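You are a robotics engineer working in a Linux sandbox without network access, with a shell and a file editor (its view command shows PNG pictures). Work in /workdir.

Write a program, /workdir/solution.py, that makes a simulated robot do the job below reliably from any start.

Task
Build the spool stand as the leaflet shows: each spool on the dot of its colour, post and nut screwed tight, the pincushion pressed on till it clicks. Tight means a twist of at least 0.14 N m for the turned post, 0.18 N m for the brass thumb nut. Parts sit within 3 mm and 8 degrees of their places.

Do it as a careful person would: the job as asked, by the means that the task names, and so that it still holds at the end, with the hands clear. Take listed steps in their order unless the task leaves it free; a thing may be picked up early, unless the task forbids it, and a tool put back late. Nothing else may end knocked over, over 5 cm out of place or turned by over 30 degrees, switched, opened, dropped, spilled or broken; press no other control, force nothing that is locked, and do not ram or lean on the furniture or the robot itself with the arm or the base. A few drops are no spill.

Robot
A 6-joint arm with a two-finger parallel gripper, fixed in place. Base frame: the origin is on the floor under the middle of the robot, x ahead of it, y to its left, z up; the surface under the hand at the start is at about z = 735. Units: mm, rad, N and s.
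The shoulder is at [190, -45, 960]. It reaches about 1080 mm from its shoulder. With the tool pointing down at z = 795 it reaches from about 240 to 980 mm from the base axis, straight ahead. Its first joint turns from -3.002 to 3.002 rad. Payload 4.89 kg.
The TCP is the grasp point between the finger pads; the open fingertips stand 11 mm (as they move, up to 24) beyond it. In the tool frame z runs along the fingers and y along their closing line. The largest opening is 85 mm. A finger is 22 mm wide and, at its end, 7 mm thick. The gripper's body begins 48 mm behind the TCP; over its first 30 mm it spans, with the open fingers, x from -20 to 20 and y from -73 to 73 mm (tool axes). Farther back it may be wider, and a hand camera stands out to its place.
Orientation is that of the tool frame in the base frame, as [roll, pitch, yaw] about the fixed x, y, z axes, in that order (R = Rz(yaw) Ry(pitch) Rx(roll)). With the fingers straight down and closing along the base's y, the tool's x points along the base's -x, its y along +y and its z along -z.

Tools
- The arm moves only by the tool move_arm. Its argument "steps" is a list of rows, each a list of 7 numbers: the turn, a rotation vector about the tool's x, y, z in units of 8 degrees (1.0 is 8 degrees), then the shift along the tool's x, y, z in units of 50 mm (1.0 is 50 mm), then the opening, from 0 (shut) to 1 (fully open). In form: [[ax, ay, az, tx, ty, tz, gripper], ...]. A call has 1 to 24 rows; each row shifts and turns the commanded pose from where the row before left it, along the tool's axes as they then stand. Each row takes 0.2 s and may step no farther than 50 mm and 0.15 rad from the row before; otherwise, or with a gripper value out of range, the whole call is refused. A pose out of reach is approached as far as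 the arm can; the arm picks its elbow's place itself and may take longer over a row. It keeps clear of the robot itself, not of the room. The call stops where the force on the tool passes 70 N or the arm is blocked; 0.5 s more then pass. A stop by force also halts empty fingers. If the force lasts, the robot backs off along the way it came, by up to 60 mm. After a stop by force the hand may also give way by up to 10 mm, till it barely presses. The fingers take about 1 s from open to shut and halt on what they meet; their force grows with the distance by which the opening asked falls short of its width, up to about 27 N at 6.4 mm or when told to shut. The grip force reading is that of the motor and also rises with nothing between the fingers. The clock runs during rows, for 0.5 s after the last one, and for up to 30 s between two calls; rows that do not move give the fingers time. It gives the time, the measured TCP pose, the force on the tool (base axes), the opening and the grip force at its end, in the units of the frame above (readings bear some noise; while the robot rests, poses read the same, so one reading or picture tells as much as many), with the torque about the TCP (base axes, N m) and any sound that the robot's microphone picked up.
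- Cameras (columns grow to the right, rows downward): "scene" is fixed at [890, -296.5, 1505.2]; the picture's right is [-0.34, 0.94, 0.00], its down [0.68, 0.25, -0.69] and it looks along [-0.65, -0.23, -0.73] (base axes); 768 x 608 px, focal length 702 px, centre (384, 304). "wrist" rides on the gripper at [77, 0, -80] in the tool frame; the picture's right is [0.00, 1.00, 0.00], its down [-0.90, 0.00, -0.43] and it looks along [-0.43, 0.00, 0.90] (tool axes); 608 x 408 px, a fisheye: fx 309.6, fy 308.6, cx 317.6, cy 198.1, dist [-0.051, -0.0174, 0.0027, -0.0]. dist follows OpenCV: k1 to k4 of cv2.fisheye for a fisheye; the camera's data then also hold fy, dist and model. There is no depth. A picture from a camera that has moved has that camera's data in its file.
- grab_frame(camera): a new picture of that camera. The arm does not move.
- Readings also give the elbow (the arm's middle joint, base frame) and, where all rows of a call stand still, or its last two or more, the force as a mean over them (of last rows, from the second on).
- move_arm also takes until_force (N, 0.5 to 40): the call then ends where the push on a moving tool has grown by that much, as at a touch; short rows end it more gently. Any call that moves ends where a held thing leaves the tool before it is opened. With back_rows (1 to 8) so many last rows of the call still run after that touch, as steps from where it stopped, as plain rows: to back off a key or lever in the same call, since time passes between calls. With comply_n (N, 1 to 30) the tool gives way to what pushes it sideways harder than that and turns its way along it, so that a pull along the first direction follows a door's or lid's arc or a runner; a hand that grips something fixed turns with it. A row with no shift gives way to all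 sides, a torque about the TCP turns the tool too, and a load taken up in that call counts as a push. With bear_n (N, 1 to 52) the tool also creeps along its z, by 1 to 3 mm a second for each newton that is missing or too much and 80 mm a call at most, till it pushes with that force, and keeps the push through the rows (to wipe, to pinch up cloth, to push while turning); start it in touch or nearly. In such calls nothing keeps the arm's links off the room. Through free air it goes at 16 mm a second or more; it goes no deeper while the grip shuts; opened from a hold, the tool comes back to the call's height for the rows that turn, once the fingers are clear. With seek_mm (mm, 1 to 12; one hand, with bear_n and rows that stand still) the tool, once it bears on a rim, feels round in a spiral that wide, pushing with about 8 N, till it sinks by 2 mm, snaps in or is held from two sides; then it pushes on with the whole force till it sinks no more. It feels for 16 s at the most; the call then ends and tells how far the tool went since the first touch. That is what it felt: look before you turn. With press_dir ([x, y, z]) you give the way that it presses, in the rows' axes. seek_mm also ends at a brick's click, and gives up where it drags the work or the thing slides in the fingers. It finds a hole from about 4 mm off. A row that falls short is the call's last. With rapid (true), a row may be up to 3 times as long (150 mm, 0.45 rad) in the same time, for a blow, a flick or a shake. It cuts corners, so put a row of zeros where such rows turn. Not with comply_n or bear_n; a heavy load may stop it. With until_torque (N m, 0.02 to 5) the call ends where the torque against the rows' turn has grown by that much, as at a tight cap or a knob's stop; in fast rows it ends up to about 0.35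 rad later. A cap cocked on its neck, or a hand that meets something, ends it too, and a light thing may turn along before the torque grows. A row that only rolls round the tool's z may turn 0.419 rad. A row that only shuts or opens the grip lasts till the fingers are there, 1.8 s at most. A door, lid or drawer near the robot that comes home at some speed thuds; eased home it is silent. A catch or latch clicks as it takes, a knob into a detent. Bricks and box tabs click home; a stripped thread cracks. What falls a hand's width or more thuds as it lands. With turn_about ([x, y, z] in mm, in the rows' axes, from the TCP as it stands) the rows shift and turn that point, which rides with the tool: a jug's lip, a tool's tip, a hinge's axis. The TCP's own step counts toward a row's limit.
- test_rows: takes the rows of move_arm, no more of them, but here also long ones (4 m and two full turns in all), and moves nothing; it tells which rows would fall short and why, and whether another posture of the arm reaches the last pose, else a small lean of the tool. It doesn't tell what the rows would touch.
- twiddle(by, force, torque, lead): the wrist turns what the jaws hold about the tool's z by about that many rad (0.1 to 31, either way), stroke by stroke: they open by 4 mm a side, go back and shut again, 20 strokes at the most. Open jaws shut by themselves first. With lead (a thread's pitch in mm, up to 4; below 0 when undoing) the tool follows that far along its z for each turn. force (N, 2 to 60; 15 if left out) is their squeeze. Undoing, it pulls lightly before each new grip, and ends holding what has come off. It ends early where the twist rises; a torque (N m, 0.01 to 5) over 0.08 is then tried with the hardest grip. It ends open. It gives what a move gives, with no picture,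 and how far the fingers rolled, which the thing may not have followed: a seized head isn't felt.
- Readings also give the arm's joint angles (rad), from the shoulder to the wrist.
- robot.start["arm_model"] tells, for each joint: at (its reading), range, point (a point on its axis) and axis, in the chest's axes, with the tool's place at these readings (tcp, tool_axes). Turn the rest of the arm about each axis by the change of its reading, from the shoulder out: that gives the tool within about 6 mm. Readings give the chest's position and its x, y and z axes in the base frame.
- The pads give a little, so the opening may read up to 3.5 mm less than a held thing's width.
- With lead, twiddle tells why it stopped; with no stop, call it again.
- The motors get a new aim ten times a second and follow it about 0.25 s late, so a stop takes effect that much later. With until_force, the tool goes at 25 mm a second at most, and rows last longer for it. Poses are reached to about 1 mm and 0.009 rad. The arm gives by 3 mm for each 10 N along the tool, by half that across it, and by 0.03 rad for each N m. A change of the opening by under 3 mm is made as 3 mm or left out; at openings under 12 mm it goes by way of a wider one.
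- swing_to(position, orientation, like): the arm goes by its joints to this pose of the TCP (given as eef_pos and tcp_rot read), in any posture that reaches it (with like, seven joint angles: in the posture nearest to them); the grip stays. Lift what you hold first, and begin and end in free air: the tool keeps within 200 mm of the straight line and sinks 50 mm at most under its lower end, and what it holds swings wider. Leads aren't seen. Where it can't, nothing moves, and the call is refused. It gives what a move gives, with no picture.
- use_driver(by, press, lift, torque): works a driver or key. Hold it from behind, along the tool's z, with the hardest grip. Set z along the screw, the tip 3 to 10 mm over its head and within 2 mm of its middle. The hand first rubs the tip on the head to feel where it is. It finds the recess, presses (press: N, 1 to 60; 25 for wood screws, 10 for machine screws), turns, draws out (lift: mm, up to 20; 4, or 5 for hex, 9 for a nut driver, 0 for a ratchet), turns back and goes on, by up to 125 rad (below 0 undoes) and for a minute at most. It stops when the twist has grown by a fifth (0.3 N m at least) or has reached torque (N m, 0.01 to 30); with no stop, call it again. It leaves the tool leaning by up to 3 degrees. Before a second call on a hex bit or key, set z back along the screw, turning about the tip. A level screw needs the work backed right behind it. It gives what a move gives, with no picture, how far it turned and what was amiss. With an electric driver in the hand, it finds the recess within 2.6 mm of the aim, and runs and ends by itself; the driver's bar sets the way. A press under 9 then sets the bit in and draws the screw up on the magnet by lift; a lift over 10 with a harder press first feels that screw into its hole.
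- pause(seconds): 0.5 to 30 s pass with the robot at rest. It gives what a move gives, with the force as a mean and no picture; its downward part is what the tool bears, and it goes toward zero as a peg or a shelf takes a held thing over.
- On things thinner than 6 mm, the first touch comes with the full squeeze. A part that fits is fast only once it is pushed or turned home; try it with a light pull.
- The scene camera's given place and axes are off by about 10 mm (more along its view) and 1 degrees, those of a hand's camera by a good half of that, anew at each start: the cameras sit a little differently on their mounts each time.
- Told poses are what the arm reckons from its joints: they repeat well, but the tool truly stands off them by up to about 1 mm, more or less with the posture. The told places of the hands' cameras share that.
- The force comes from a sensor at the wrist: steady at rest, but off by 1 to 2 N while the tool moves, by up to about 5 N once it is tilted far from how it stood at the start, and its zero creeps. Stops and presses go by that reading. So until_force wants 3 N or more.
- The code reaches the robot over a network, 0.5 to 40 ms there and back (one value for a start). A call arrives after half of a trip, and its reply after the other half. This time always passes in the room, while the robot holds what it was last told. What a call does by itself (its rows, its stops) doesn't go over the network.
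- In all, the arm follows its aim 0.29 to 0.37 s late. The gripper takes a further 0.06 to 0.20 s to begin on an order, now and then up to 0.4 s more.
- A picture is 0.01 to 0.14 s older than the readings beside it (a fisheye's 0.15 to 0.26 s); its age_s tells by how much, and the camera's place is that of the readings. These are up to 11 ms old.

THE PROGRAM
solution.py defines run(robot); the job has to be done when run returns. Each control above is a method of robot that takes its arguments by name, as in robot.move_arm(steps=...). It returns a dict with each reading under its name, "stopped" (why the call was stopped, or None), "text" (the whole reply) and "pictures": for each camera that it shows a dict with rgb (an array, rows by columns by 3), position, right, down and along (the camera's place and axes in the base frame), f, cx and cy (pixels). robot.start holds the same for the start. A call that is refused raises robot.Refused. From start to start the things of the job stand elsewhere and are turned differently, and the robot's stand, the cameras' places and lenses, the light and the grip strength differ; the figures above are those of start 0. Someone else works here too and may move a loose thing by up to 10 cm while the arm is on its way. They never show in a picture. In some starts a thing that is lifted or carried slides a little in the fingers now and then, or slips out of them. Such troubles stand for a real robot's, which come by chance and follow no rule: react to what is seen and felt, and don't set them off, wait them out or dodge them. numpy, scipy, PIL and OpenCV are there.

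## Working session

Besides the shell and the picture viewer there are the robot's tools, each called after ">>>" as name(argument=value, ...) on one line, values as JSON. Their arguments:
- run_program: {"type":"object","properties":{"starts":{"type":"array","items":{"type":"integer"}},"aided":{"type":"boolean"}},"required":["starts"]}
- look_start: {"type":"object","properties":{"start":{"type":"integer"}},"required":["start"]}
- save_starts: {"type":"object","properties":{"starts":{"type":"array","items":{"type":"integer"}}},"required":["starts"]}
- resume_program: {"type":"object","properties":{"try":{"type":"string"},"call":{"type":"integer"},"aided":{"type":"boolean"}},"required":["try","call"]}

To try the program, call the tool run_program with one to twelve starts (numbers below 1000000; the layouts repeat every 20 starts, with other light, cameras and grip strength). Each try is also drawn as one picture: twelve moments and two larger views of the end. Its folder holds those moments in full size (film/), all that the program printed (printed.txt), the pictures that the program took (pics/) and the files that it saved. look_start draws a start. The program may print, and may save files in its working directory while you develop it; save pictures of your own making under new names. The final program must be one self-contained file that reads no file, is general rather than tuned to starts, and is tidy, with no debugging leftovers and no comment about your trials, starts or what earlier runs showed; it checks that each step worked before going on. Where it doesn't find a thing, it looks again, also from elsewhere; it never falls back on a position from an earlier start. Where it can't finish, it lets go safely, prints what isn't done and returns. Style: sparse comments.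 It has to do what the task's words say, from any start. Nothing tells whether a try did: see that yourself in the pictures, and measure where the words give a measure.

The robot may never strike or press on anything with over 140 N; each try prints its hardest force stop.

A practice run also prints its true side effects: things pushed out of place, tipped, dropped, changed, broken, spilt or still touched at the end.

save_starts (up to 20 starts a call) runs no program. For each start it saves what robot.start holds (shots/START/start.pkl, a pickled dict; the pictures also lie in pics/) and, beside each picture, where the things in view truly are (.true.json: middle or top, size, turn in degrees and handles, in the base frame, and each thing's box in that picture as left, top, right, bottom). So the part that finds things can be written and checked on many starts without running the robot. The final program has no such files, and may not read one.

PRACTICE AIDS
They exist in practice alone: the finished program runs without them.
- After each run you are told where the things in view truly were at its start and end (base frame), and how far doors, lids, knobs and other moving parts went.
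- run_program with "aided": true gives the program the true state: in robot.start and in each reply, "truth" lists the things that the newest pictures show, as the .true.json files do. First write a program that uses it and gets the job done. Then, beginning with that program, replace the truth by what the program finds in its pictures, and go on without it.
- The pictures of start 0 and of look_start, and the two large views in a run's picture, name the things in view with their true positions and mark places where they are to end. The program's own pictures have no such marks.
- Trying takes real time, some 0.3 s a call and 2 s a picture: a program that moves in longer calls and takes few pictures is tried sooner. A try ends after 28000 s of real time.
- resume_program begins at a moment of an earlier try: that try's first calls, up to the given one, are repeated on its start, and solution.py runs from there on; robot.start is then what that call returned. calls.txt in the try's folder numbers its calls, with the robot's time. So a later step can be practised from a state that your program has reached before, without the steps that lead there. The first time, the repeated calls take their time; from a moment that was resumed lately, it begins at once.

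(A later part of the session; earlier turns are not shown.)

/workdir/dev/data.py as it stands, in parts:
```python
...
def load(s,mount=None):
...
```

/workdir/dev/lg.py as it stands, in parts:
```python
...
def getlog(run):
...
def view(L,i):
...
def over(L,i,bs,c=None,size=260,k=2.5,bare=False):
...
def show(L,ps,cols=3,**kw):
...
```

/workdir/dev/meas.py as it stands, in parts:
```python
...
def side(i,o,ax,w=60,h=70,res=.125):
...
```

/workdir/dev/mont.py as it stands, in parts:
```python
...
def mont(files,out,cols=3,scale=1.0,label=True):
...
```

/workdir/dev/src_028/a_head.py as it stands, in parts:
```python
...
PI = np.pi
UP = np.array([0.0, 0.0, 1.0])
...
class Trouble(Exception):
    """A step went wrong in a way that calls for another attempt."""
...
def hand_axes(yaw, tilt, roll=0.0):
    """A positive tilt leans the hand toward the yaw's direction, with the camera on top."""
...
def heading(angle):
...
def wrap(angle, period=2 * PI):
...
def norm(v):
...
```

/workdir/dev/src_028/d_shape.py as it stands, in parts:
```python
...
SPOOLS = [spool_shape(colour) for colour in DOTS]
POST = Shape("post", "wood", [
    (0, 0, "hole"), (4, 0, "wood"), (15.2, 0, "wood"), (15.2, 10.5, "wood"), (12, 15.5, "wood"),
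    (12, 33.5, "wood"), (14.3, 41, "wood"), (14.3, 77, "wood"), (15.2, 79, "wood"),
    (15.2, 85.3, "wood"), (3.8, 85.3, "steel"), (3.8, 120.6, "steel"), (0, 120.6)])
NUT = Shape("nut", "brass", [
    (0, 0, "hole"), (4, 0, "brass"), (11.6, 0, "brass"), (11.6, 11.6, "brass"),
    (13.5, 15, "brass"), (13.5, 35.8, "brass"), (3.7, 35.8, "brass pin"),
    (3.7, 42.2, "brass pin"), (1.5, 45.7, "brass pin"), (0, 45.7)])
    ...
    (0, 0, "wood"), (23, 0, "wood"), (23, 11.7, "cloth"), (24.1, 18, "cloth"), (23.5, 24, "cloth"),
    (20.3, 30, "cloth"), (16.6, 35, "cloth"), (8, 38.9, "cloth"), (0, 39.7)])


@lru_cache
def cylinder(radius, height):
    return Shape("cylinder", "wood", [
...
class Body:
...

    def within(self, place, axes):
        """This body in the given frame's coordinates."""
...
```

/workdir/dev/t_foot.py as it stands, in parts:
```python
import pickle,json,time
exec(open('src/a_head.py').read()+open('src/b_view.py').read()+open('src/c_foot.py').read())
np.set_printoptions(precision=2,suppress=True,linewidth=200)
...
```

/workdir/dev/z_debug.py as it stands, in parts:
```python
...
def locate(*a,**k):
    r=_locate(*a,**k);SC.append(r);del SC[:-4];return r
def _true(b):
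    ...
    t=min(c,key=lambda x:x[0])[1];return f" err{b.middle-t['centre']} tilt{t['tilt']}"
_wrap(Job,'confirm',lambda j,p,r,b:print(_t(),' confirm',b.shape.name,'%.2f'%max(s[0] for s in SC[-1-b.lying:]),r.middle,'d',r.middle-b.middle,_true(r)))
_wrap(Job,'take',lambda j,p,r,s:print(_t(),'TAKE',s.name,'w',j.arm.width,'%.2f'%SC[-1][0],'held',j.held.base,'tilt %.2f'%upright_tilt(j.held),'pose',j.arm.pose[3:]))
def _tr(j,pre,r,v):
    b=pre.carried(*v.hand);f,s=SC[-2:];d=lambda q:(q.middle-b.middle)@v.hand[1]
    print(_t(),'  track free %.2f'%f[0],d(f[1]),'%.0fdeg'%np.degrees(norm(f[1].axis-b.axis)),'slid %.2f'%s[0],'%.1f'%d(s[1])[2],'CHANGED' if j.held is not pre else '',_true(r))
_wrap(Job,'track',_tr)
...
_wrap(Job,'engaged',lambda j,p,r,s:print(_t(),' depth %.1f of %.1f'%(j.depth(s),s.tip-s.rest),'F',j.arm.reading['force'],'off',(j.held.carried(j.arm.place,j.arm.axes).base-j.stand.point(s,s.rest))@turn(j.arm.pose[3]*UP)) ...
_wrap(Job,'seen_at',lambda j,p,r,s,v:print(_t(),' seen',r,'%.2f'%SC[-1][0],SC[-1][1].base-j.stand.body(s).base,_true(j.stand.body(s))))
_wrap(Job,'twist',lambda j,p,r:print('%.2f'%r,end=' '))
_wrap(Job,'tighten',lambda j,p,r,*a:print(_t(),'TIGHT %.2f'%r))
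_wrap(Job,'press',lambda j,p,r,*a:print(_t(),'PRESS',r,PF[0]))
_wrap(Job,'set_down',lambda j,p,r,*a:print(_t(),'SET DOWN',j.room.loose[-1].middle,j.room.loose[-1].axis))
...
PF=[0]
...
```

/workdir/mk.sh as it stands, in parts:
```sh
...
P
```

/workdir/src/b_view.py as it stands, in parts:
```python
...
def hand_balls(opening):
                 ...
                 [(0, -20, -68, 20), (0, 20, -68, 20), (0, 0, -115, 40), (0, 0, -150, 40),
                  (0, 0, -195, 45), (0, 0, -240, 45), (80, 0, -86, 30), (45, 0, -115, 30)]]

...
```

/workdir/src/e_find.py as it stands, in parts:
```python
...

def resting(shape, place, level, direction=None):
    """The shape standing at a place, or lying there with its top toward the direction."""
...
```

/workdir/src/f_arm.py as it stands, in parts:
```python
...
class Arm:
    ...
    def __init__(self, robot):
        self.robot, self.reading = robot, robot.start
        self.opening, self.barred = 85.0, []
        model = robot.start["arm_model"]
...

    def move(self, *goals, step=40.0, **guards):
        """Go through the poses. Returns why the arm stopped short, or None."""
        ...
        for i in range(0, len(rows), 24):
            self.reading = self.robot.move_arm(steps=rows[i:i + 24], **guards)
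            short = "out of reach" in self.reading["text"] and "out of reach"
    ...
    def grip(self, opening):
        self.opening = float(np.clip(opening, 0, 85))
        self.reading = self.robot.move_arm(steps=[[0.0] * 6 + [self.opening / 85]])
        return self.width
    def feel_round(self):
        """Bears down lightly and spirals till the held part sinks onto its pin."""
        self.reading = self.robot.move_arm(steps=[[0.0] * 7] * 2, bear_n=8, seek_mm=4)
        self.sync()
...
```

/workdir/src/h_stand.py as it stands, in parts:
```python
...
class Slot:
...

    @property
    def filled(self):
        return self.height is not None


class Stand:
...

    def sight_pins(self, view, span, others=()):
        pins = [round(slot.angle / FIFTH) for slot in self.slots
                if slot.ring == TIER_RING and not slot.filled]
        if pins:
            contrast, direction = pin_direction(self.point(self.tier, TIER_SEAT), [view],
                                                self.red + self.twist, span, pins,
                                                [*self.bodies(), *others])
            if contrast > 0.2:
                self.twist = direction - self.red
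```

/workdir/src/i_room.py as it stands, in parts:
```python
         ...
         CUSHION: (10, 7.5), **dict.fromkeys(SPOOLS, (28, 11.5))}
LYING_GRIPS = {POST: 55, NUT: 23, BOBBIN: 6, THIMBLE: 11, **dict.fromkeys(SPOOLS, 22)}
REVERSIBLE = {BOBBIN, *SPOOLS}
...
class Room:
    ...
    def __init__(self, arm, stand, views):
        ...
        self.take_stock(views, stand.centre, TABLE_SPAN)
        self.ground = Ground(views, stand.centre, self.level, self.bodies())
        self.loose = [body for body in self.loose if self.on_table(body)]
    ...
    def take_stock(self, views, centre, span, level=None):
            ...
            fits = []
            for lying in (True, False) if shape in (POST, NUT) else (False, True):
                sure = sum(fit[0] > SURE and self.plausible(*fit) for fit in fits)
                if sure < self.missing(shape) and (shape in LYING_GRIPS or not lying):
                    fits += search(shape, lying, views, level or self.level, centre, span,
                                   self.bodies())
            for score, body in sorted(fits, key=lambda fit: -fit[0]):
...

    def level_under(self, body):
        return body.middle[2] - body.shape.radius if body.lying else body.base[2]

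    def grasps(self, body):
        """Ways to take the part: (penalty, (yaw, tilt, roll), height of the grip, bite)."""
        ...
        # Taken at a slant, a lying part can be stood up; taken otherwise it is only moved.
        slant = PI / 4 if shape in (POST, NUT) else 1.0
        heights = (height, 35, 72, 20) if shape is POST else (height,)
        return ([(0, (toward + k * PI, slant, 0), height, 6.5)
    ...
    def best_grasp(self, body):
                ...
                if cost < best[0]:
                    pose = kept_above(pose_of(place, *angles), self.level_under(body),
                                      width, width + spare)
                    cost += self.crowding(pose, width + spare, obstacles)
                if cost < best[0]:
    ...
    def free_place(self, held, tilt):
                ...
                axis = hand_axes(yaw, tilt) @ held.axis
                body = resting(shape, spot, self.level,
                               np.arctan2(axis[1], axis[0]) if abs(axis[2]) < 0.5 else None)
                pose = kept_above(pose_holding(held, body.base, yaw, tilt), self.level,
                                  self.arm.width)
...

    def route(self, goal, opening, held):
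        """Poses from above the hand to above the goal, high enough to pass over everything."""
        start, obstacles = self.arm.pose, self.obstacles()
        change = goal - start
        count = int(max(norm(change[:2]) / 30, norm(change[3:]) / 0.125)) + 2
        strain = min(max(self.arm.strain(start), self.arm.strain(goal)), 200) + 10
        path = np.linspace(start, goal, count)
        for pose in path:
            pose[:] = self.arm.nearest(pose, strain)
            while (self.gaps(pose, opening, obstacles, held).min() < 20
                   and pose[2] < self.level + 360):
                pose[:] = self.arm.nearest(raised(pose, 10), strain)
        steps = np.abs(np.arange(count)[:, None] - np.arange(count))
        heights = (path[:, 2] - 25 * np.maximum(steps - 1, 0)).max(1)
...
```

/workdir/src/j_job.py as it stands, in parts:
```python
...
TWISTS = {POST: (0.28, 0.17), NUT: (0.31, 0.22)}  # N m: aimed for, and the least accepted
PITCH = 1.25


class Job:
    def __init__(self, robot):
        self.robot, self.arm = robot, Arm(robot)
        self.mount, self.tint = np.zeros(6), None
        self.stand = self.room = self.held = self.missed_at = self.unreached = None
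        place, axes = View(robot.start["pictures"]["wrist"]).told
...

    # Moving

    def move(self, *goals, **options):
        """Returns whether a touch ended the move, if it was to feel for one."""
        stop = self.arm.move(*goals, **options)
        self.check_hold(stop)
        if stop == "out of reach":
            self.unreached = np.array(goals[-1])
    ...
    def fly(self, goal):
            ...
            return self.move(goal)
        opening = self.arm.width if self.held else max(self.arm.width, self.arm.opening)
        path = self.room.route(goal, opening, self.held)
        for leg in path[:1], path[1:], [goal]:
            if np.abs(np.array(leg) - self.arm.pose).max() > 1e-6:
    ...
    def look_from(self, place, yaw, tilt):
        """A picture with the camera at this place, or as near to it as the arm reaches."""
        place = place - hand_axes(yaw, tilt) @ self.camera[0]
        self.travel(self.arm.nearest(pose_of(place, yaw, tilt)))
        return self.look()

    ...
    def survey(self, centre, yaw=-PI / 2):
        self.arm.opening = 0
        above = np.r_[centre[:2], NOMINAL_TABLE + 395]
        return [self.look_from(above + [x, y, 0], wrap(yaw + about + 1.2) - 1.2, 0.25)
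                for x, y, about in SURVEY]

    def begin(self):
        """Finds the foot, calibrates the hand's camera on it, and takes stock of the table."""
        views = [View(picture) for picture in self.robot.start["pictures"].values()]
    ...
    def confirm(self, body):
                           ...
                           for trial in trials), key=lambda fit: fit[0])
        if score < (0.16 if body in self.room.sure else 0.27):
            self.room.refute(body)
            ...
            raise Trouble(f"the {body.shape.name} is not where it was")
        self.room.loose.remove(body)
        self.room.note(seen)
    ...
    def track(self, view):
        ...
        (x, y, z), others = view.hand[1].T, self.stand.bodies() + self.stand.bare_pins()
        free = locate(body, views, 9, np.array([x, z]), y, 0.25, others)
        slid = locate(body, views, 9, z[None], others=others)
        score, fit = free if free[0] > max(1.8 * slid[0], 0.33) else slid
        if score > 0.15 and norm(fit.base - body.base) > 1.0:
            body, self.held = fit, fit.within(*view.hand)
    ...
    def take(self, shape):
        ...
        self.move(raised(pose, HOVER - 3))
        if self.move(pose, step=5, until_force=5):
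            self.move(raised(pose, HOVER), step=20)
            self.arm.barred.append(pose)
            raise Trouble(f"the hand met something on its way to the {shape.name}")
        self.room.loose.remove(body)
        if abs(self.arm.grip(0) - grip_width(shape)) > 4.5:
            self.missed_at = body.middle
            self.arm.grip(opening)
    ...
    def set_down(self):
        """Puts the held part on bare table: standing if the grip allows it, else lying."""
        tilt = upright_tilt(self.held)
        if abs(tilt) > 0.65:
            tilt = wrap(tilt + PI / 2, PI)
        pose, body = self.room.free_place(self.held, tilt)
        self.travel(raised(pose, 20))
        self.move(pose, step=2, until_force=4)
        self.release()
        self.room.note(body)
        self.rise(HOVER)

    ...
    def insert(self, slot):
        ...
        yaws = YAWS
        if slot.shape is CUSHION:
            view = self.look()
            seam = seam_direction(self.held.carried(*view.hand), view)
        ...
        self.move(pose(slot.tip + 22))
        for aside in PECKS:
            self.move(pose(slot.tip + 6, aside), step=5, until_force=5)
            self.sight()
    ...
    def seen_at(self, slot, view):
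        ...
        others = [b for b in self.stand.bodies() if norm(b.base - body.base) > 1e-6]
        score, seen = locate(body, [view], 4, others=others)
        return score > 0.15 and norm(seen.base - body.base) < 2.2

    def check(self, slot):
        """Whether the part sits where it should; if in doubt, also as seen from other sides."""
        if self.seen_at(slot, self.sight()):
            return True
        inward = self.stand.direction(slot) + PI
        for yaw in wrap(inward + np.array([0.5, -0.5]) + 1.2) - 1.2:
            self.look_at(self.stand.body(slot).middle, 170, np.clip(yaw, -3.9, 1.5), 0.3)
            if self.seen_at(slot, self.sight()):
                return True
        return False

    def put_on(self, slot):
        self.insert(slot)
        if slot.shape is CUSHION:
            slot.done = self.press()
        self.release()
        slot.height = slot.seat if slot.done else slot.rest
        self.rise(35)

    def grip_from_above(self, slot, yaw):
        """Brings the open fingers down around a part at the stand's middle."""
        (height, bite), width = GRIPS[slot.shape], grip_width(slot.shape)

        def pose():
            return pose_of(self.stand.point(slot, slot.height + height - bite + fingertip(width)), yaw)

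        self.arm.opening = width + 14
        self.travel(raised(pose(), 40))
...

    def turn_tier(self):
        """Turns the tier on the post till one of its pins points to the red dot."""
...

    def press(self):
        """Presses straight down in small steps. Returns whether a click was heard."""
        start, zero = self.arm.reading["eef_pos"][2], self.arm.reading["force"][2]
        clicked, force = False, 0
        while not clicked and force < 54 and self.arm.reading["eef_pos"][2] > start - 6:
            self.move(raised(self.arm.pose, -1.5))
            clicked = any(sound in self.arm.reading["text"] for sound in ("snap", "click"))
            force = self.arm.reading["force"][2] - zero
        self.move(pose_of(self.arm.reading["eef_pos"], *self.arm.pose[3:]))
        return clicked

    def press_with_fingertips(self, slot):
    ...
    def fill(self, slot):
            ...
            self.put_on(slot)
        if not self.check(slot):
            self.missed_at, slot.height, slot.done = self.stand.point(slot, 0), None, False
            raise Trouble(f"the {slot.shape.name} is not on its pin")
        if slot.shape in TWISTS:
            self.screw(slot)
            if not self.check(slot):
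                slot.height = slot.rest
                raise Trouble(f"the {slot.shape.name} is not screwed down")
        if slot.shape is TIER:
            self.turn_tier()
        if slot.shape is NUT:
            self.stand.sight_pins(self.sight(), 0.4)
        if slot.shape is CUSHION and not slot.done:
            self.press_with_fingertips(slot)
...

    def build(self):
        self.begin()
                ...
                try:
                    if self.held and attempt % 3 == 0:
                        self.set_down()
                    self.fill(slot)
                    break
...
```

```bash
cd /workdir; cp -r src dev/src_031; python3 - <<'P'
def sub(f,*pairs):
    s=open('src/'+f).read()
    for a,b in pairs:
        assert s.count(a)==1,(f,a,s.count(a))
        s=s.replace(a,b)
    open('src/'+f,'w').write(s)
sub('a_head.py',
('''                  (0, 0, -195, 45), (0, 0, -240, 45), (80, 0, -86, 30), (45, 0, -115, 30)]]''',
'''                  (0, 0, -195, 45), (0, 0, -240, 45), (80, 0, -86, 28), (90, 0, -105, 26),
                  (45, 0, -115, 30), (-47, -9, -114, 19), (-47, 9, -114, 19), (-44, 0, -132, 24)]]'''))
sub('d_shape.py',
('''    def within(self, place, axes):''','''    @property
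    def lowest(self):
        return self.base[2] + (self.shape.corners @ [-norm(self.axis[:2]), self.axis[2]]).min()

    def within(self, place, axes):'''),
('''    (20.3, 30, "cloth"), (16.6, 35, "cloth"), (8, 38.9, "cloth"), (0, 39.7)])
''','''    (20.3, 30, "cloth"), (16.6, 35, "cloth"), (8, 38.9, "cloth"), (0, 39.7)])
# The angles from upright at which each part comes to rest, the likeliest first.
LEANS = {POST: (PI / 2, 0), NUT: (PI / 2, 0), TIER: (0,), THIMBLE: (0, 1.68, PI),
         CUSHION: (0, 2.3, 1.75, PI), **dict.fromkeys([BOBBIN, *SPOOLS], (0, PI / 2))}
'''))
s=open('src/e_find.py').read()
s=s[:s.index('def resting(')]+'''def resting(shape, place, level, lean=0.0, direction=0.0):
    """The shape on a level surface, its top leaning toward the direction."""
    axis = np.cos(lean) * UP + np.sin(lean) * heading(direction)
    body = Body(shape, [*place[:2], level] - axis * shape.height / 2, axis)
    return body.moved((level - body.lowest) * UP)


def locate_resting(shape, place, level, lean, views, span, others):
    start = resting(shape, place, level, lean)
    return locate(start, views, span, FLAT, UP, PI * (0 < lean < PI), others)


def search(shape, lean, views, level, centre, span, others=()):
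    """All fits of the shape on a level surface, best first."""
    height = level + 7 if shape is TIER else resting(shape, centre, level, lean).middle[2]
    count = 24 if shape is BOBBIN else 8
    places = [(place, 10 + 0.45 * shape.size)
              for place in leads(views, shape.main, height, shape.radius, centre, span, count)]
    if "hole" in shape.materials[-1] and not lean:
        places += [(place, 5) for place in
                   leads(views, "hole", level + shape.height, 3, centre, span, 3 * count)]
    fits = []
    for place, slack in places:
        seen = best_views(views, place, 4)
        found = [body for score, body in fits if score > 0.4]
        if seen and all(body.distance(place) > 0 for body in [*others, *found]):
            fits.append(locate_resting(shape, place, level, lean, seen, slack, others))
    return sorted(fits, key=lambda fit: -fit[0])
'''
open('src/e_find.py','w').write(s)
sub('f_arm.py',
('self.opening, self.barred = 85.0, []','self.opening, self.barred, self.clicked = 85.0, [], False'),
('''    def move(self, *goals, step=40.0, **guards):''','''    def drive(self, rows, **options):
        self.reading = self.robot.move_arm(steps=rows, **options)
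        heard = self.reading["text"].partition("heard")[2].partition("\\n")[0]
        self.clicked |= "snap" in heard or "click" in heard

    def move(self, *goals, step=40.0, **guards):'''),
('self.reading = self.robot.move_arm(steps=rows[i:i + 24], **guards)','self.drive(rows[i:i + 24], **guards)'),
('self.reading = self.robot.move_arm(steps=[[0.0] * 6 + [self.opening / 85]])','self.drive([[0.0] * 6 + [self.opening / 85]])'),
('self.reading = self.robot.move_arm(steps=[[0.0] * 7] * 2, bear_n=8, seek_mm=4)','self.drive([[0.0] * 7] * 2, bear_n=8, seek_mm=4, press_dir=(-self.axes[2]).tolist())'))
sub('h_stand.py',
('''        if pins:
            contrast, direction = pin_direction(self.point(self.tier, TIER_SEAT), [view],
                                                self.red + self.twist, span, pins,
                                                [*self.bodies(), *others])
            if contrast > 0.2:
                self.twist = direction - self.red''','''        if not pins:
            return False
        contrast, direction = pin_direction(self.point(self.tier, TIER_SEAT), [view],
                                            self.red + self.twist, span, pins,
                                            [*self.bodies(), *others])
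        if contrast > 0.2:
            self.twist = direction - self.red
        return contrast > 0.2'''),
('''    def sight_pins(self, view, span, others=()):
''','''    def sight_pins(self, view, span, others=()):
        """Measures the tier's twist by its bare pins. False if they do not show."""
'''))
sub('i_room.py',
('LYING_GRIPS = {POST: 55, NUT: 23, BOBBIN: 6, THIMBLE: 11, **dict.fromkeys(SPOOLS, 22)}',
 'LYING_GRIPS = {POST: 55, NUT: 23, BOBBIN: 6, THIMBLE: 11, CUSHION: 17, **dict.fromkeys(SPOOLS, 22)}'),
('''            for lying in (True, False) if shape in (POST, NUT) else (False, True):
                sure = sum(fit[0] > SURE and self.plausible(*fit) for fit in fits)
                if sure < self.missing(shape) and (shape in LYING_GRIPS or not lying):
                    fits += search(shape, lying, views, level or self.level, centre, span,
''','''            for lean in LEANS[shape]:
                if sum(fit[0] > SURE and self.plausible(*fit) for fit in fits) < self.missing(shape):
                    fits += search(shape, lean, views, level or self.level, centre, span,
'''),
('''    def level_under(self, body):
        return body.middle[2] - body.shape.radius if body.lying else body.base[2]

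''',''),
('''        slant = PI / 4 if shape in (POST, NUT) else 1.0
''','''        slant = PI / 4 if shape in (POST, NUT) else min(np.arccos(body.axis[2]) - 0.57, 1.1)
'''),
('''                    pose = kept_above(pose_of(place, *angles), self.level_under(body),
                                      width, width + spare)
''','''                    pose = kept_above(pose_of(place, *angles), body.lowest, width, width + spare)
'''),
('''                body = resting(shape, spot, self.level,
                               np.arctan2(axis[1], axis[0]) if abs(axis[2]) < 0.5 else None)
''','''                body = resting(shape, spot, self.level, np.arctan2(norm(axis[:2]), axis[2]),
                               np.arctan2(axis[1], axis[0]))
'''),
('''    def route(self, goal, opening, held):''','''    def lifted(self, pose, opening, held, strain=0.0):
        """The pose, within reach and raised till the hand is well clear of everything."""
        pose, obstacles = self.arm.nearest(pose, strain), self.obstacles()
        while self.gaps(pose, opening, obstacles, held).min() < 20 and pose[2] < self.level + 360:
            pose = self.arm.nearest(raised(pose, 10), strain)
        return pose

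    def route(self, goal, opening, held):'''),
('''        start, obstacles = self.arm.pose, self.obstacles()
        change = goal - start''','''        start = self.arm.pose
        change = goal - start'''),
('''        path = np.linspace(start, goal, count)
        for pose in path:
            pose[:] = self.arm.nearest(pose, strain)
            while (self.gaps(pose, opening, obstacles, held).min() < 20
                   and pose[2] < self.level + 360):
                pose[:] = self.arm.nearest(raised(pose, 10), strain)
''','''        path = np.array([self.lifted(pose, opening, held, strain)
                         for pose in np.linspace(start, goal, count)])
'''))
sub('j_job.py',
('''PITCH = 1.25
''','''PITCH = 1.25
NUT_DRAG = 0.015  # how far the tier turns along as the nut is tightened


def facing(direction):
    """The yaw for this direction that is farthest from the wrist's limits."""
    return wrap(direction + 1.2) - 1.2
'''),
('''        opening = self.arm.width if self.held else max(self.arm.width, self.arm.opening)
        path = self.room.route(goal, opening, self.held)
''','''        path = self.room.route(goal, self.spread, self.held)
'''),
('''    # Moving

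''','''    # Moving

    @property
    def spread(self):
        return max(self.arm.width, self.arm.opening)

'''),
('''        place = place - hand_axes(yaw, tilt) @ self.camera[0]
        self.travel(self.arm.nearest(pose_of(place, yaw, tilt)))
''','''        pose = self.arm.nearest(pose_of(place - hand_axes(yaw, tilt) @ self.camera[0], yaw, tilt))
        self.travel(self.room.lifted(pose, self.spread, self.held) if self.room else pose)
'''),
('wrap(yaw + about + 1.2) - 1.2, 0.25)','facing(yaw + about), 0.25)'),
('''        if score < (0.16 if body in self.room.sure else 0.27):''','''        for lean in LEANS[body.shape] if score < 0.4 else ():
            other = locate_resting(body.shape, body.middle, body.lowest, lean, [view], 14, others)
            if other[0] > max(1.15 * score, 0.3):
                score, seen = other
        if score < (0.16 if body in self.room.sure else 0.27):'''),
('''        free = locate(body, views, 9, np.array([x, z]), y, 0.25, others)
        slid = locate(body, views, 9, z[None], others=others)
        score, fit = free if free[0] > max(1.8 * slid[0], 0.33) else slid
''','''        near, slid = (locate(body, views, span, z[None], others=others) for span in (2, 18))
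        score, fit = slid if slid[0] > max(1.4 * near[0], 0.22) else near
        free = locate(fit, views, 7, np.array([x, z]), y, 0.25, others)
        if free[0] > max(1.8 * score, 0.33):
            score, fit = free
'''),
('''        if self.move(pose, step=5, until_force=5):
            self.move(raised(pose, HOVER), step=20)
            self.arm.barred.append(pose)
            raise Trouble(f"the hand met something on its way to the {shape.name}")
''','''        if self.move(pose, step=5, until_force=5):
            if self.arm.place[2] > pose[2] + 3:
                self.move(raised(pose, HOVER), step=20)
                self.arm.barred.append(pose)
                raise Trouble(f"the hand met something on its way to the {shape.name}")
            self.rise(1)
'''),
('''        tilt = upright_tilt(self.held)
        if abs(tilt) > 0.65:
            tilt = wrap(tilt + PI / 2, PI)
        pose, body = self.room.free_place(self.held, tilt)
''','''        shape, tilt = self.held.shape, upright_tilt(self.held)
        if abs(tilt) < (1.3 if shape is CUSHION else 0.72):  # the pincushion rights itself
            tilt = np.clip(tilt, -0.6, 0.6)
        else:
            tilts = [wrap(tilt + side * lean) for lean in sorted(LEANS[shape]) for side in (1, -1)]
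            tilt = min(tilts, key=lambda t: max(-0.65 - t, t - 0.85, 0))
        pose, body = self.room.free_place(self.held, tilt)
'''),
('''        self.room.note(body)
        self.rise(HOVER)''','''        self.room.note(body if body.lying else resting(shape, body.middle, body.lowest))
        self.rise(HOVER)'''),
('''        for aside in PECKS:
''','''        bias = 0.7 * (slot.shape in (POST, NUT, THIMBLE))  # these are seen a little too near
        for aside in (PECKS if slot.ring else 2 * PECKS[:5]) - [bias, 0]:
'''),
('''            if slot.shape is CUSHION:
                self.check_hold(self.arm.feel_round())''','''            if not slot.ring:
                self.check_hold(self.arm.feel_round())'''),
('''        score, seen = locate(body, [view], 4, others=others)
        return score > 0.15 and norm(seen.base - body.base) < 2.2

    def check(self, slot):
        """Whether the part sits where it should; if in doubt, also as seen from other sides."""
        if self.seen_at(slot, self.sight()):
            return True
        inward = self.stand.direction(slot) + PI
        for yaw in wrap(inward + np.array([0.5, -0.5]) + 1.2) - 1.2:
            self.look_at(self.stand.body(slot).middle, 170, np.clip(yaw, -3.9, 1.5), 0.3)
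            if self.seen_at(slot, self.sight()):
                return True
        return False

    def put_on(self, slot):
        self.insert(slot)
        if slot.shape is CUSHION:
            slot.done = self.press()
        self.release()
''','''        score, seen = locate(body, [view], 4, others=others)
        offset = seen.base - body.base
        return offset if score > 0.13 and norm(offset) < (4.8 if score > 0.3 else 2.6) else None

    def check(self, slot):
        """The part's offset from its pin, or None if it cannot be seen there from any side."""
        offset = self.seen_at(slot, self.sight())
        for yaw in facing(self.stand.direction(slot) + PI + np.array([0.5, -0.5])):
            if offset is None:
                self.look_at(self.stand.body(slot).middle, 170, np.clip(yaw, -3.9, 1.5), 0.3)
                offset = self.seen_at(slot, self.sight())
        return offset

    def put_on(self, slot):
        self.arm.clicked = False
        self.insert(slot)
        if slot.shape is CUSHION:
            force, slot.done = self.press(), self.arm.clicked
            if force < 10 and not slot.done:
                raise Trouble("the pincushion did not meet the nut")
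        self.release()
'''),
('''    def grip_from_above(self, slot, yaw):
        """Brings the open fingers down around a part at the stand's middle."""
        (height, bite), width = GRIPS[slot.shape], grip_width(slot.shape)

        def pose():
            return pose_of(self.stand.point(slot, slot.height + height - bite + fingertip(width)), yaw)
''','''    def grip_from_above(self, slot, yaw, offset=0.0):
        """Brings the open fingers down around a part on the stand."""
        (height, bite), width = GRIPS[slot.shape], grip_width(slot.shape)
        height += slot.height - bite + fingertip(width)

        def pose():
            return pose_of(self.stand.point(slot, height) + offset, yaw)
'''),
('''        """Presses straight down in small steps. Returns whether a click was heard."""
        start, zero = self.arm.reading["eef_pos"][2], self.arm.reading["force"][2]
        clicked, force = False, 0
        while not clicked and force < 54 and self.arm.reading["eef_pos"][2] > start - 6:
            self.move(raised(self.arm.pose, -1.5))
            clicked = any(sound in self.arm.reading["text"] for sound in ("snap", "click"))
            force = self.arm.reading["force"][2] - zero
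        self.move(pose_of(self.arm.reading["eef_pos"], *self.arm.pose[3:]))
        return clicked
''','''        """Presses straight down in small steps till it clicks. Returns the last force."""
        start, zero, force = self.arm.reading["eef_pos"][2], self.arm.reading["force"][2], 0
        while not self.arm.clicked and force < 54 and self.arm.reading["eef_pos"][2] > start - 6:
            self.move(raised(self.arm.pose, -1.5))
            force = self.arm.reading["force"][2] - zero
        self.move(pose_of(self.arm.reading["eef_pos"], *self.arm.pose[3:]))
        return force
'''),
('''        self.arm.opening = 0
        self.travel(raised(top, 15))
        self.move(raised(top, -6), step=1, until_force=4)
        clicked = self.press()
        self.rise(35)
        if not clicked:
''','''        self.arm.opening, self.arm.clicked = 0, False
        self.travel(raised(top, 15))
        self.move(raised(top, -6), step=1, until_force=4)
        self.press()
        self.rise(35)
        if not self.arm.clicked:
'''),
('''        if not self.check(slot):
            self.missed_at, slot.height, slot.done = self.stand.point(slot, 0), None, False
            raise Trouble(f"the {slot.shape.name} is not on its pin")
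        if slot.shape in TWISTS:
            self.screw(slot)
            if not self.check(slot):
                slot.height = slot.rest
                raise Trouble(f"the {slot.shape.name} is not screwed down")
        if slot.shape is TIER:
            self.turn_tier()
        if slot.shape is NUT:
            self.stand.sight_pins(self.sight(), 0.4)
''','''        offset = self.check(slot)
        if offset is None:
            self.missed_at, slot.height, slot.done = self.stand.point(slot, 0), None, False
            raise Trouble(f"the {slot.shape.name} is not on its pin")
        if slot.shape is TIER or slot.shape is NUT and slot.height == slot.rest:
            self.turn_tier()
        if slot.shape in TWISTS:
            self.screw(slot)
            if self.check(slot) is None:
                slot.height = slot.rest
                raise Trouble(f"the {slot.shape.name} is not screwed down")
        if slot.shape is NUT:
            self.measure_twist()
        if slot.shape is THIMBLE:
            self.centre(slot, offset)
'''),
('''    def build(self):''','''    def recover(self, slot, regrip):
        """After a mishap at its pin, the part may sit there after all."""
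        at_pin = norm((self.arm.place - self.stand.point(slot, 0))[:2]) < 60
        if self.held and regrip:
            self.set_down()
        if at_pin and not self.held and not slot.filled:
            slot.height = slot.rest
            if self.check(slot) is None:
                slot.height = None

    def build(self):'''),
('''                    if self.held and attempt % 3 == 0:
                        self.set_down()
''','''                    if attempt > 1:
                        self.recover(slot, attempt % 3 == 0)
'''))
s=open('src/j_job.py').read()
a,b=s.index('    def turn_tier(self):'),s.index('    def press(self):')
s=s[:a]+'''    def measure_twist(self):
        stand = self.stand
        for yaw in facing(self.arm.pose[3] + np.arange(4) * 1.5):
            self.look_at(stand.point(stand.tier, TIER_SEAT), 200, yaw, 0)
            if stand.sight_pins(self.sight(), FIFTH / 2):
                stand.twist = wrap(stand.twist, FIFTH)
                return
        raise Trouble("the upper tier's pins were not found")

    def turn_tier(self):
        """Pushes the tier round by a pin till one of its pins points to the red dot."""
        stand, play, way = self.stand, 0.13, 0

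        def astride(angle):
            point = stand.centre + TIER_RING * heading(angle) + (TIER_SEAT + 37) * UP
            return pose_of(point, angle + PI)

        for attempt in range(8):
            self.arm.opening = 16
            self.measure_twist()
            error = NUT_DRAG - stand.twist
            if abs(error) < 0.02 + 0.004 * attempt:
                return
            play, way = np.clip(play + error * way, 0.05, 0.25), np.sign(error)
            pin = wrap(stand.red + stand.twist + PI + 1.2, FIFTH) - PI - 1.2
            self.travel(raised(astride(pin), 35))
            if not self.move(astride(pin), step=5, until_force=5):
                arc = np.linspace(pin, pin + error + way * play, 8)
                self.move(*map(astride, arc), step=2, until_force=8)
                self.move(astride(self.arm.pose[3] - PI - way * play), step=2)
                stand.twist = NUT_DRAG
            self.rise(35)
        raise Trouble("the upper tier did not turn")

    def centre(self, slot, offset):
        """Slides a part that is much wider than its pin to the middle of its place."""
        for attempt in range(4):
            if norm(offset) < 1.2 + 0.2 * attempt:
                return
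            self.grip_from_above(slot, facing(self.stand.direction(slot) + PI), offset)
            opening = self.arm.opening
            self.arm.grip(0)
            self.move(self.arm.pose - [*offset, 0, 0, 0])
            self.arm.grip(opening)
            self.rise(35)
            offset = self.check(slot)
            if offset is None:
                break
        raise Trouble(f"the {slot.shape.name} is not in the middle of its place")

'''+s[b:]
open('src/j_job.py','w').write(s)
P
cat dev/t_track.py; ./mk.sh debug
```

```text
from lg import *
from multiprocessing import Pool
def one(run):
    L=getlog(run);out=[];first=None;n=0
    for i,e in enumerate(L):
        if not e['held']: first=None;continue
        h=B(e['held']);p,a=e['hand']
        def tr(e):
            p,a=e['hand'];w=h.carried(p,a).middle
            c=[(norm(np.array(t['centre'])-w),t) for t in e['truth'] or [] if shape_of(t['name']) is h.shape and 'leaflet' not in t['name']]
            if c and min(x[0] for x in c)<30: return (np.array(min(c,key=lambda x:x[0])[1]['centre'])-p)@a
        if first is None: first=h;t0=tr(L[i-1]);n=0
        n+=1
        if n>3: continue
        t=tr(e)
        if t is None or t0 is None: continue
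        v=view(L,i);body=first.carried(p,a);V=[v.unmasked()];x,y,z=a.T;s=stand(L,i);others=s.bodies()+s.bare_pins()
        stay=locate(body,V,1.5,z[None],others=others)
        slid=locate(body,V,18,z[None],others=others)
        free=locate(body,V,9,np.array([x,z]),y,.25,others)
        d=lambda f:(f[1].middle-body.middle)@a
        out.append((run,i+1,h.shape.name,t-t0,stay[0],slid[0],d(slid)[2],free[0],d(free)))
    return out
if __name__=='__main__':
    runs=['020_start4','023_start1','026_start0','028_start9','028_start13','028_start3','028_start7']+[f'031_start{s}' for s in (33,29,25,39,22,26)]
    R=sum(Pool(2).map(one,runs),[]);pickle.dump(R,open('track.pkl','wb'));print(len(R))
    for r in R:
        if abs(r[3][2])>3.2 or abs(r[3][0])>3.2 or abs(r[6])>2.5 or r[5]<.3: print(r[0],r[1],r[2][:6],np.round(r[3],1),'stay %.2f slid %.2f %.1f free %.2f'%r[4:8],np.round(r[8],1))
1788 linesTraceback (most recent call last):
  File "<stdin>", line 7, in <module>
  File "<stdin>", line 4, in sub
AssertionError: ('a_head.py', '                  (0, 0, -195, 45), (0, 0, -240, 45), (80, 0, -86, 30), (45, 0, -115, 30)]]', 0)
```

```bash
cd /workdir; ls src; grep -n "0, 0, -195" src/*; head -3 src/b_view.py; diff -r src dev/src_031 && echo same
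```

```text
a_head.py
b_view.py
c_foot.py
d_shape.py
e_find.py
f_arm.py
g_ground.py
h_stand.py
i_room.py
j_job.py
src/b_view.py:35:                  (0, 0, -195, 45), (0, 0, -240, 45), (80, 0, -86, 30), (45, 0, -115, 30)]]

# ---------------------------------------------------------------- the hand's shape

same
```

```bash
cd /tmp/bash_jobs.$UID; ls -t | head -4; d=$(ls -t | sed -n 3p); ls -la $d; grep -l "src_031" */* 2>/dev/null | head
```

```text
08af17316f77
total 12
drwx------ 3 agent agent 4096 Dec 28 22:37 .
drwxrwxrwt 4 root  root  4096 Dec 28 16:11 ..
drwx------ 2 agent agent 4096 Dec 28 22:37 08af17316f77
```

```bash
cd /workdir; cat > dev/ed.py <<'P'
import glob
def sub(*pairs):
    for a,b in pairs:
        hits=[f for f in sorted(glob.glob('/workdir/src/*.py')) for _ in range(open(f).read().count(a))]
        if len(hits)!=1: print('FAILED',len(hits),repr(a[:90]));continue
        s=open(hits[0]).read();open(hits[0],'w').write(s.replace(a,b))
def span(a,b,new):
    for f in sorted(glob.glob('/workdir/src/*.py')):
        s=open(f).read()
        if a in s:
            i=s.index(a);j=s.index(b,i+1) if b else len(s);open(f,'w').write(s[:i]+new+s[j:]);return
    print('FAILED span',a)
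P
cat > dev/e1.py <<'P'
from ed import *
sub(
('''                  (0, 0, -195, 45), (0, 0, -240, 45), (80, 0, -86, 30), (45, 0, -115, 30)]]''',
'''                  (0, 0, -195, 45), (0, 0, -240, 45), (80, 0, -86, 28), (90, 0, -105, 26),
                  (45, 0, -115, 30), (-47, -9, -114, 19), (-47, 9, -114, 19), (-44, 0, -132, 24)]]'''),
('''    def within(self, place, axes):''','''    @property
    def lowest(self):
        return self.base[2] + (self.shape.corners @ [-norm(self.axis[:2]), self.axis[2]]).min()

    def within(self, place, axes):'''),
('''    (20.3, 30, "cloth"), (16.6, 35, "cloth"), (8, 38.9, "cloth"), (0, 39.7)])
''','''    (20.3, 30, "cloth"), (16.6, 35, "cloth"), (8, 38.9, "cloth"), (0, 39.7)])
# The angles from upright at which each part comes to rest, the likeliest first.
LEANS = {POST: (PI / 2, 0), NUT: (PI / 2, 0), TIER: (0,), THIMBLE: (0, 1.68, PI),
         CUSHION: (0, 2.3, 1.75, PI), **dict.fromkeys([BOBBIN, *SPOOLS], (0, PI / 2))}
'''))
span('def resting(',None,'''def resting(shape, place, level, lean=0.0, direction=0.0):
    """The shape on a level surface, its top leaning toward the direction."""
    axis = np.cos(lean) * UP + np.sin(lean) * heading(direction)
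    body = Body(shape, [*place[:2], level] - axis * shape.height / 2, axis)
    return body.moved((level - body.lowest) * UP)


def locate_resting(shape, place, level, lean, views, span, others):
    start = resting(shape, place, level, lean)
    return locate(start, views, span, FLAT, UP, PI * (0 < lean < PI), others)


def search(shape, lean, views, level, centre, span, others=()):
    """All fits of the shape on a level surface, best first."""
    height = level + 7 if shape is TIER else resting(shape, centre, level, lean).middle[2]
    count = 24 if shape is BOBBIN else 8
    places = [(place, 10 + 0.45 * shape.size)
              for place in leads(views, shape.main, height, shape.radius, centre, span, count)]
    if "hole" in shape.materials[-1] and not lean:
        places += [(place, 5) for place in
                   leads(views, "hole", level + shape.height, 3, centre, span, 3 * count)]
    fits = []
    for place, slack in places:
        seen = best_views(views, place, 4)
        found = [body for score, body in fits if score > 0.4]
        if seen and all(body.distance(place) > 0 for body in [*others, *found]):
            fits.append(locate_resting(shape, place, level, lean, seen, slack, others))
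    return sorted(fits, key=lambda fit: -fit[0])
''')
sub(
('self.opening, self.barred = 85.0, []','self.opening, self.barred, self.clicked = 85.0, [], False'),
('''    def move(self, *goals, step=40.0, **guards):''','''    def drive(self, rows, **options):
        self.reading = self.robot.move_arm(steps=rows, **options)
        heard = self.reading["text"].partition("heard")[2].partition("\\n")[0]
        self.clicked |= "snap" in heard or "click" in heard

    def move(self, *goals, step=40.0, **guards):'''),
('self.reading = self.robot.move_arm(steps=rows[i:i + 24], **guards)','self.drive(rows[i:i + 24], **guards)'),
('self.reading = self.robot.move_arm(steps=[[0.0] * 6 + [self.opening / 85]])','self.drive([[0.0] * 6 + [self.opening / 85]])'),
('self.reading = self.robot.move_arm(steps=[[0.0] * 7] * 2, bear_n=8, seek_mm=4)','self.drive([[0.0] * 7] * 2, bear_n=8, seek_mm=4, press_dir=(-self.axes[2]).tolist())'))
span('    def sight_pins(',None,'''    def sight_pins(self, view, span, others=()):
        """Measures the tier's twist by its bare pins. False if they do not show."""
        pins = [round(slot.angle / FIFTH) for slot in self.slots
                if slot.ring == TIER_RING and not slot.filled]
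        if not pins:
            return False
        contrast, direction = pin_direction(self.point(self.tier, TIER_SEAT), [view],
                                            self.red + self.twist, span, pins,
                                            [*self.bodies(), *others])
        if contrast > 0.2:
            self.twist = direction - self.red
        return contrast > 0.2
''')
sub(
('THIMBLE: 11, **dict','THIMBLE: 11, CUSHION: 17, **dict'),
('''                    pose = kept_above(pose_of(place, *angles), self.level_under(body),
                                      width, width + spare)
''','''                    pose = kept_above(pose_of(place, *angles), body.lowest, width, width + spare)
'''),
('''        slant = PI / 4 if shape in (POST, NUT) else 1.0
''','''        slant = PI / 4 if shape in (POST, NUT) else min(np.arccos(body.axis[2]) - 0.57, 1.1)
'''),
('''                body = resting(shape, spot, self.level,
                               np.arctan2(axis[1], axis[0]) if abs(axis[2]) < 0.5 else None)
''','''                body = resting(shape, spot, self.level, np.arctan2(norm(axis[:2]), axis[2]),
                               np.arctan2(axis[1], axis[0]))
'''),
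('''    def route(self, goal, opening, held):''','''    def lifted(self, pose, opening, held, strain=0.0):
        """The pose, within reach and raised till the hand is well clear of everything."""
        pose, obstacles = self.arm.nearest(pose, strain), self.obstacles()
        while self.gaps(pose, opening, obstacles, held).min() < 20 and pose[2] < self.level + 360:
            pose = self.arm.nearest(raised(pose, 10), strain)
        return pose

    def route(self, goal, opening, held):'''),
('start, obstacles = self.arm.pose, self.obstacles()','start = self.arm.pose'))
span('            for lying in (True, False)','                                   self.bodies())','''            for lean in LEANS[shape]:
                sure = sum(fit[0] > SURE and self.plausible(*fit) for fit in fits)
                if sure < self.missing(shape):
                    fits += search(shape, lean, views, level or self.level, centre, span,
''')
span('    def level_under(','    def grasps(','')
span('        path = np.linspace(start, goal, count)','        steps = np.abs(','''        path = np.array([self.lifted(pose, opening, held, strain)
                         for pose in np.linspace(start, goal, count)])
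''')
sub(
('''PITCH = 1.25
''','''PITCH = 1.25
NUT_DRAG = 0.015  # how far the tier turns along as the nut is tightened


def facing(direction):
    """The yaw for this direction that is farthest from the wrist's limits."""
    return wrap(direction + 1.2) - 1.2
'''),
('''        opening = self.arm.width if self.held else max(self.arm.width, self.arm.opening)
        path = self.room.route(goal, opening, self.held)
''','''        path = self.room.route(goal, self.spread, self.held)
'''),
('''    # Moving

''','''    # Moving

    @property
    def spread(self):
        return max(self.arm.width, self.arm.opening)

'''),
('''        place = place - hand_axes(yaw, tilt) @ self.camera[0]
        self.travel(self.arm.nearest(pose_of(place, yaw, tilt)))
''','''        pose = self.arm.nearest(pose_of(place - hand_axes(yaw, tilt) @ self.camera[0], yaw, tilt))
        self.travel(self.room.lifted(pose, self.spread, self.held) if self.room else pose)
'''),
('wrap(yaw + about + 1.2) - 1.2, 0.25)','facing(yaw + about), 0.25)'),
('''        if score < (0.16 if body in self.room.sure else 0.27):''','''        for lean in LEANS[body.shape] if score < 0.4 else ():
            other = locate_resting(body.shape, body.middle, body.lowest, lean, [view], 14, others)
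            if other[0] > max(1.15 * score, 0.3):
                score, seen = other
        if score < (0.16 if body in self.room.sure else 0.27):'''),
('''        self.room.note(body)
        self.rise(HOVER)''','''        self.room.note(body if body.lying else resting(shape, body.middle, body.lowest))
        self.rise(HOVER)'''),
('''        for aside in PECKS:
''','''        bias = 0.7 * (slot.shape in (POST, NUT, THIMBLE))  # these are seen a little too near
        for aside in (PECKS if slot.ring else 2 * PECKS[:5]) - [bias, 0]:
'''),
('''            if slot.shape is CUSHION:
                self.check_hold(self.arm.feel_round())''','''            if not slot.ring:
                self.check_hold(self.arm.feel_round())'''),
('''                    if self.held and attempt % 3 == 0:
                        self.set_down()
''','''                    if attempt > 1:
                        self.recover(slot, attempt % 3 == 0)
'''))
span('        free = locate(body, views, 9,','        if score > 0.15 and norm(fit','''        near, slid = (locate(body, views, span, z[None], others=others) for span in (2, 18))
        score, fit = slid if slid[0] > max(1.4 * near[0], 0.22) else near
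        free = locate(fit, views, 7, np.array([x, z]), y, 0.25, others)
        if free[0] > max(1.8 * score, 0.33):
            score, fit = free
''')
span('            self.move(raised(pose, HOVER), step=20)','        self.room.loose.remove(body)','''            if self.arm.place[2] > pose[2] + 3:
                self.move(raised(pose, HOVER), step=20)
                self.arm.barred.append(pose)
                raise Trouble(f"the hand met something on its way to the {shape.name}")
            self.rise(1)
''')
span('''        tilt = upright_tilt(self.held)
        if abs(tilt) > 0.65''','        pose, body = self.room.free_place','''        shape, tilt = self.held.shape, upright_tilt(self.held)
        if abs(tilt) < (1.3 if shape is CUSHION else 0.72):  # the pincushion rights itself
            tilt = np.clip(tilt, -0.6, 0.6)
        else:
            tilts = [wrap(tilt + side * lean) for lean in sorted(LEANS[shape]) for side in (1, -1)]
            tilt = min(tilts, key=lambda t: max(-0.65 - t, t - 0.85, 0))
''')
span('        return score > 0.15 and norm(seen.base','        self.release()\n        slot.height','''        offset = seen.base - body.base
        return offset if score > 0.13 and norm(offset) < (4.8 if score > 0.3 else 2.6) else None

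    def check(self, slot):
        """The part's offset from its pin, or None if it cannot be seen there from any side."""
        offset = self.seen_at(slot, self.sight())
        for yaw in facing(self.stand.direction(slot) + PI + np.array([0.5, -0.5])):
            if offset is None:
                self.look_at(self.stand.body(slot).middle, 170, np.clip(yaw, -3.9, 1.5), 0.3)
                offset = self.seen_at(slot, self.sight())
        return offset

    def put_on(self, slot):
        self.arm.clicked = False
        self.insert(slot)
        if slot.shape is CUSHION:
            force, slot.done = self.press(), self.arm.clicked
            if force < 10 and not slot.done:
                raise Trouble("the pincushion did not meet the nut")
''')
span('    def grip_from_above(','        self.arm.opening = width + 14','''    def grip_from_above(self, slot, yaw, offset=0.0):
        """Brings the open fingers down around a part on the stand."""
        (height, bite), width = GRIPS[slot.shape], grip_width(slot.shape)
        height += slot.height - bite + fingertip(width)

        def pose():
            return pose_of(self.stand.point(slot, height) + offset, yaw)

''')
span('    def turn_tier(self):','    def build(self):','''    def measure_twist(self):
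        stand = self.stand
        for yaw in facing(self.arm.pose[3] + np.arange(4) * 1.5):
            self.look_at(stand.point(stand.tier, TIER_SEAT), 200, yaw, 0)
            if stand.sight_pins(self.sight(), FIFTH / 2):
                stand.twist = wrap(stand.twist, FIFTH)
                return
        raise Trouble("the upper tier's pins were not found")

    def turn_tier(self):
        """Pushes the tier round by a pin till one of its pins points to the red dot."""
        stand, play, way = self.stand, 0.13, 0

        def astride(angle):
            point = stand.centre + TIER_RING * heading(angle) + (TIER_SEAT + 37) * UP
            return pose_of(point, angle + PI)

        for attempt in range(8):
            self.arm.opening = 16
            self.measure_twist()
            error = NUT_DRAG - stand.twist
            if abs(error) < 0.02 + 0.004 * attempt:
                return
            play, way = np.clip(play + error * way, 0.05, 0.25), np.sign(error)
            pin = wrap(stand.red + stand.twist + PI + 1.2, FIFTH) - PI - 1.2
            self.travel(raised(astride(pin), 35))
            if not self.move(astride(pin), step=5, until_force=5):
                arc = np.linspace(pin, pin + error + way * play, 8)
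                self.move(*map(astride, arc), step=2, until_force=8)
                self.move(astride(self.arm.pose[3] - PI - way * play), step=2)
                stand.twist = NUT_DRAG
            self.rise(35)
        raise Trouble("the upper tier did not turn")

    def centre(self, slot, offset):
        """Slides a part that is much wider than its pin to the middle of its place."""
        for attempt in range(4):
            if norm(offset) < 1.2 + 0.2 * attempt:
                return
            self.grip_from_above(slot, facing(self.stand.direction(slot) + PI), offset)
            opening = self.arm.opening
            self.arm.grip(0)
            self.move(self.arm.pose - [*offset, 0, 0, 0])
            self.arm.grip(opening)
            self.rise(35)
            offset = self.check(slot)
            if offset is None:
                break
        raise Trouble(f"the {slot.shape.name} is not in the middle of its place")

    def press(self):
        """Presses straight down in small steps till it clicks. Returns the last force."""
        start, zero, force = self.arm.reading["eef_pos"][2], self.arm.reading["force"][2], 0
        while not self.arm.clicked and force < 54 and self.arm.reading["eef_pos"][2] > start - 6:
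            self.move(raised(self.arm.pose, -1.5))
            force = self.arm.reading["force"][2] - zero
        self.move(pose_of(self.arm.reading["eef_pos"], *self.arm.pose[3:]))
        return force

    def press_with_fingertips(self, slot):
        top = pose_of(self.stand.point(slot, slot.rest + slot.shape.height + fingertip(0)), -1.2)
        self.arm.opening, self.arm.clicked = 0, False
        self.travel(raised(top, 15))
        self.move(raised(top, -6), step=1, until_force=4)
        self.press()
        self.rise(35)
        if not self.arm.clicked:
            raise Trouble("the pincushion did not click")
        slot.height = slot.seat

    def fill(self, slot):
        if not slot.filled:
            self.fetch(slot.shape)
            self.put_on(slot)
        offset = self.check(slot)
        if offset is None:
            self.missed_at, slot.height, slot.done = self.stand.point(slot, 0), None, False
            raise Trouble(f"the {slot.shape.name} is not on its pin")
        if slot.shape is TIER or slot.shape is NUT and slot.height == slot.rest:
            self.turn_tier()
        if slot.shape in TWISTS:
            self.screw(slot)
            if self.check(slot) is None:
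                slot.height = slot.rest
                raise Trouble(f"the {slot.shape.name} is not screwed down")
        if slot.shape is NUT:
            self.measure_twist()
        if slot.shape is THIMBLE:
            self.centre(slot, offset)
        if slot.shape is CUSHION and not slot.done:
            self.press_with_fingertips(slot)
        slot.done = True

    def recover(self, slot, regrip):
        """After a mishap at its pin, the part may sit there after all."""
        at_pin = norm((self.arm.place - self.stand.point(slot, 0))[:2]) < 60
        if self.held and regrip:
            self.set_down()
        if at_pin and not self.held and not slot.filled:
            slot.height = slot.rest
            if self.check(slot) is None:
                slot.height = None

''')
P
cd dev; python3 e1.py; cd ..
python3 - <<'P'
s=open('/workdir/dev/z_debug.py').read()
s=s.replace("b=pre.carried(*v.hand);f,s=SC[-2:];d=","b=pre.carried(*v.hand);n,s,f=SC[-3:];d=").replace("print(_t(),'  track free %.2f'%f[0]","print(_t(),'  track near %.2f'%n[0],'free %.2f'%f[0]")
s=s.replace("'%.2f'%max(s[0] for s in SC[-1-b.lying:]),r.middle,","'%.2f'%max([s[0] for s in SC if s[1] is r]+[0]),r.middle,'lean %.1f'%np.arccos(r.axis[2]),").replace("del SC[:-4]","del SC[:-8]")
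s=s.replace("print(_t(),' seen',r,","print(_t(),' seen',r is not None,")
s=s.replace("print(_t(),'PRESS',r,PF[0])","print(_t(),'PRESS',r,j.arm.clicked)")
s=s.replace("PF=[0]\n","""PF=[0]
_wrap(Job,'measure_twist',lambda j,p,r:print(_t(),'TWIST %.1f'%np.degrees(j.stand.twist),[t['yaw']%72-36 for t in TRUTH[0] or [] if 'upper tier' in t['name']]))
def _mv(j,p,r,*g,**k):
    if r and k.get('step')!=1: print(_t(),'  TOUCH',j.arm.place-g[-1][:3],j.arm.reading['force'],j.arm.pose[3:])
_wrap(Job,'move',_mv)
""")
open('/workdir/dev/z_debug.py','w').write(s)
P
./mk.sh debug
```

```text
1881 lines
```

```bash
cd /workdir/dev; cat > t_lean.py <<'P'
from lg import *
L=getlog('031_start26');ims=[]
for p in (139,140,247,120,276):
    v=view(L,p-1);s=stand(L,p-1);t=[t for t in L[p-1]['truth'] if 'pincushion' in t['name']][0]
    out=[];t0=time.process_time()
    for lean in LEANS[CUSHION]:
        sc,b=locate_resting(CUSHION,np.array(t['centre'])+[3,-3,0],734.5,lean,[v],14,s.bodies());out.append((sc,lean,b))
    sc,lean,b=max(out,key=lambda o:o[0]);print(p,['%.2f'%o[0] for o in out],lean,b.middle-t['centre'],b.axis,t['yaw'],t['tilt'],'%.1fs'%(time.process_time()-t0))
    ims.append(over(L,p-1,[b],size=160,k=2.5))
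mont(ims,'a.png',3)
P
python3 t_lean.py; python3 - <<'P'
import pickle,numpy as np
R=pickle.load(open('/workdir/dev/track.pkl','rb'));n=0
for r in R:
    run,p,name,t,stay,slid,dz,free,df=r
    est=dz if slid>max(1.4*stay,.22) else 0
    if abs(est-t[2])>3: print(run,p,name,t.round(1),'stay %.2f slid %.2f %.1f'%(stay,slid,dz))
    n+=abs(t[2])>3
print(len(R),n)
P
```

```text
139 ['0.32', '0.32', '0.24', '0.28'] 2.3 [-1.51  0.68 -0.03] [-0.15  0.73 -0.67] -145.0 132 0.9s
140 ['0.33', '0.26', '0.30', '0.28'] 0 [ 0.29 -3.81 -2.65] [0. 0. 1.] -145.0 132 0.9s
247 ['0.29', '0.27', '0.23', '0.22'] 0 [ 0.91 -3.91 -2.65] [0. 0. 1.] -129.0 132 1.0s
120 ['0.65', '0.19', '0.22', '0.11'] 0 [-0.88 -1.46  0.35] [0. 0. 1.] 11.0 0 0.9s
276 ['0.65', '0.14', '0.22', '0.10'] 0 [-0.18 -1.72  0.35] [0. 0. 1.] -168.0 0 1.0s
020_start4 32 orange spool [-1.9  0.6  3.3] stay 0.63 slid 0.63 3.5
020_start4 33 orange spool [-1.3  0.8  3.4] stay 0.52 slid 0.51 3.3
020_start4 37 yellow spool [-0.8 -1.4 -4.2] stay 0.57 slid 0.58 -3.9
020_start4 38 yellow spool [-1.2 -0.8 -4.5] stay 0.55 slid 0.57 -4.1
020_start4 39 yellow spool [-0.1 -0.8 -4.2] stay 0.49 slid 0.55 -4.0
031_start33 35 orange spool [ 1.3 -0.2 -3.5] stay 0.64 slid 0.64 -2.9
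031_start33 36 orange spool [ 1.7 -0.5 -3.6] stay 0.66 slid 0.66 -2.9
031_start33 37 orange spool [ 1.4 -0.6 -4.5] stay 0.60 slid 0.60 -2.8
594 13
```

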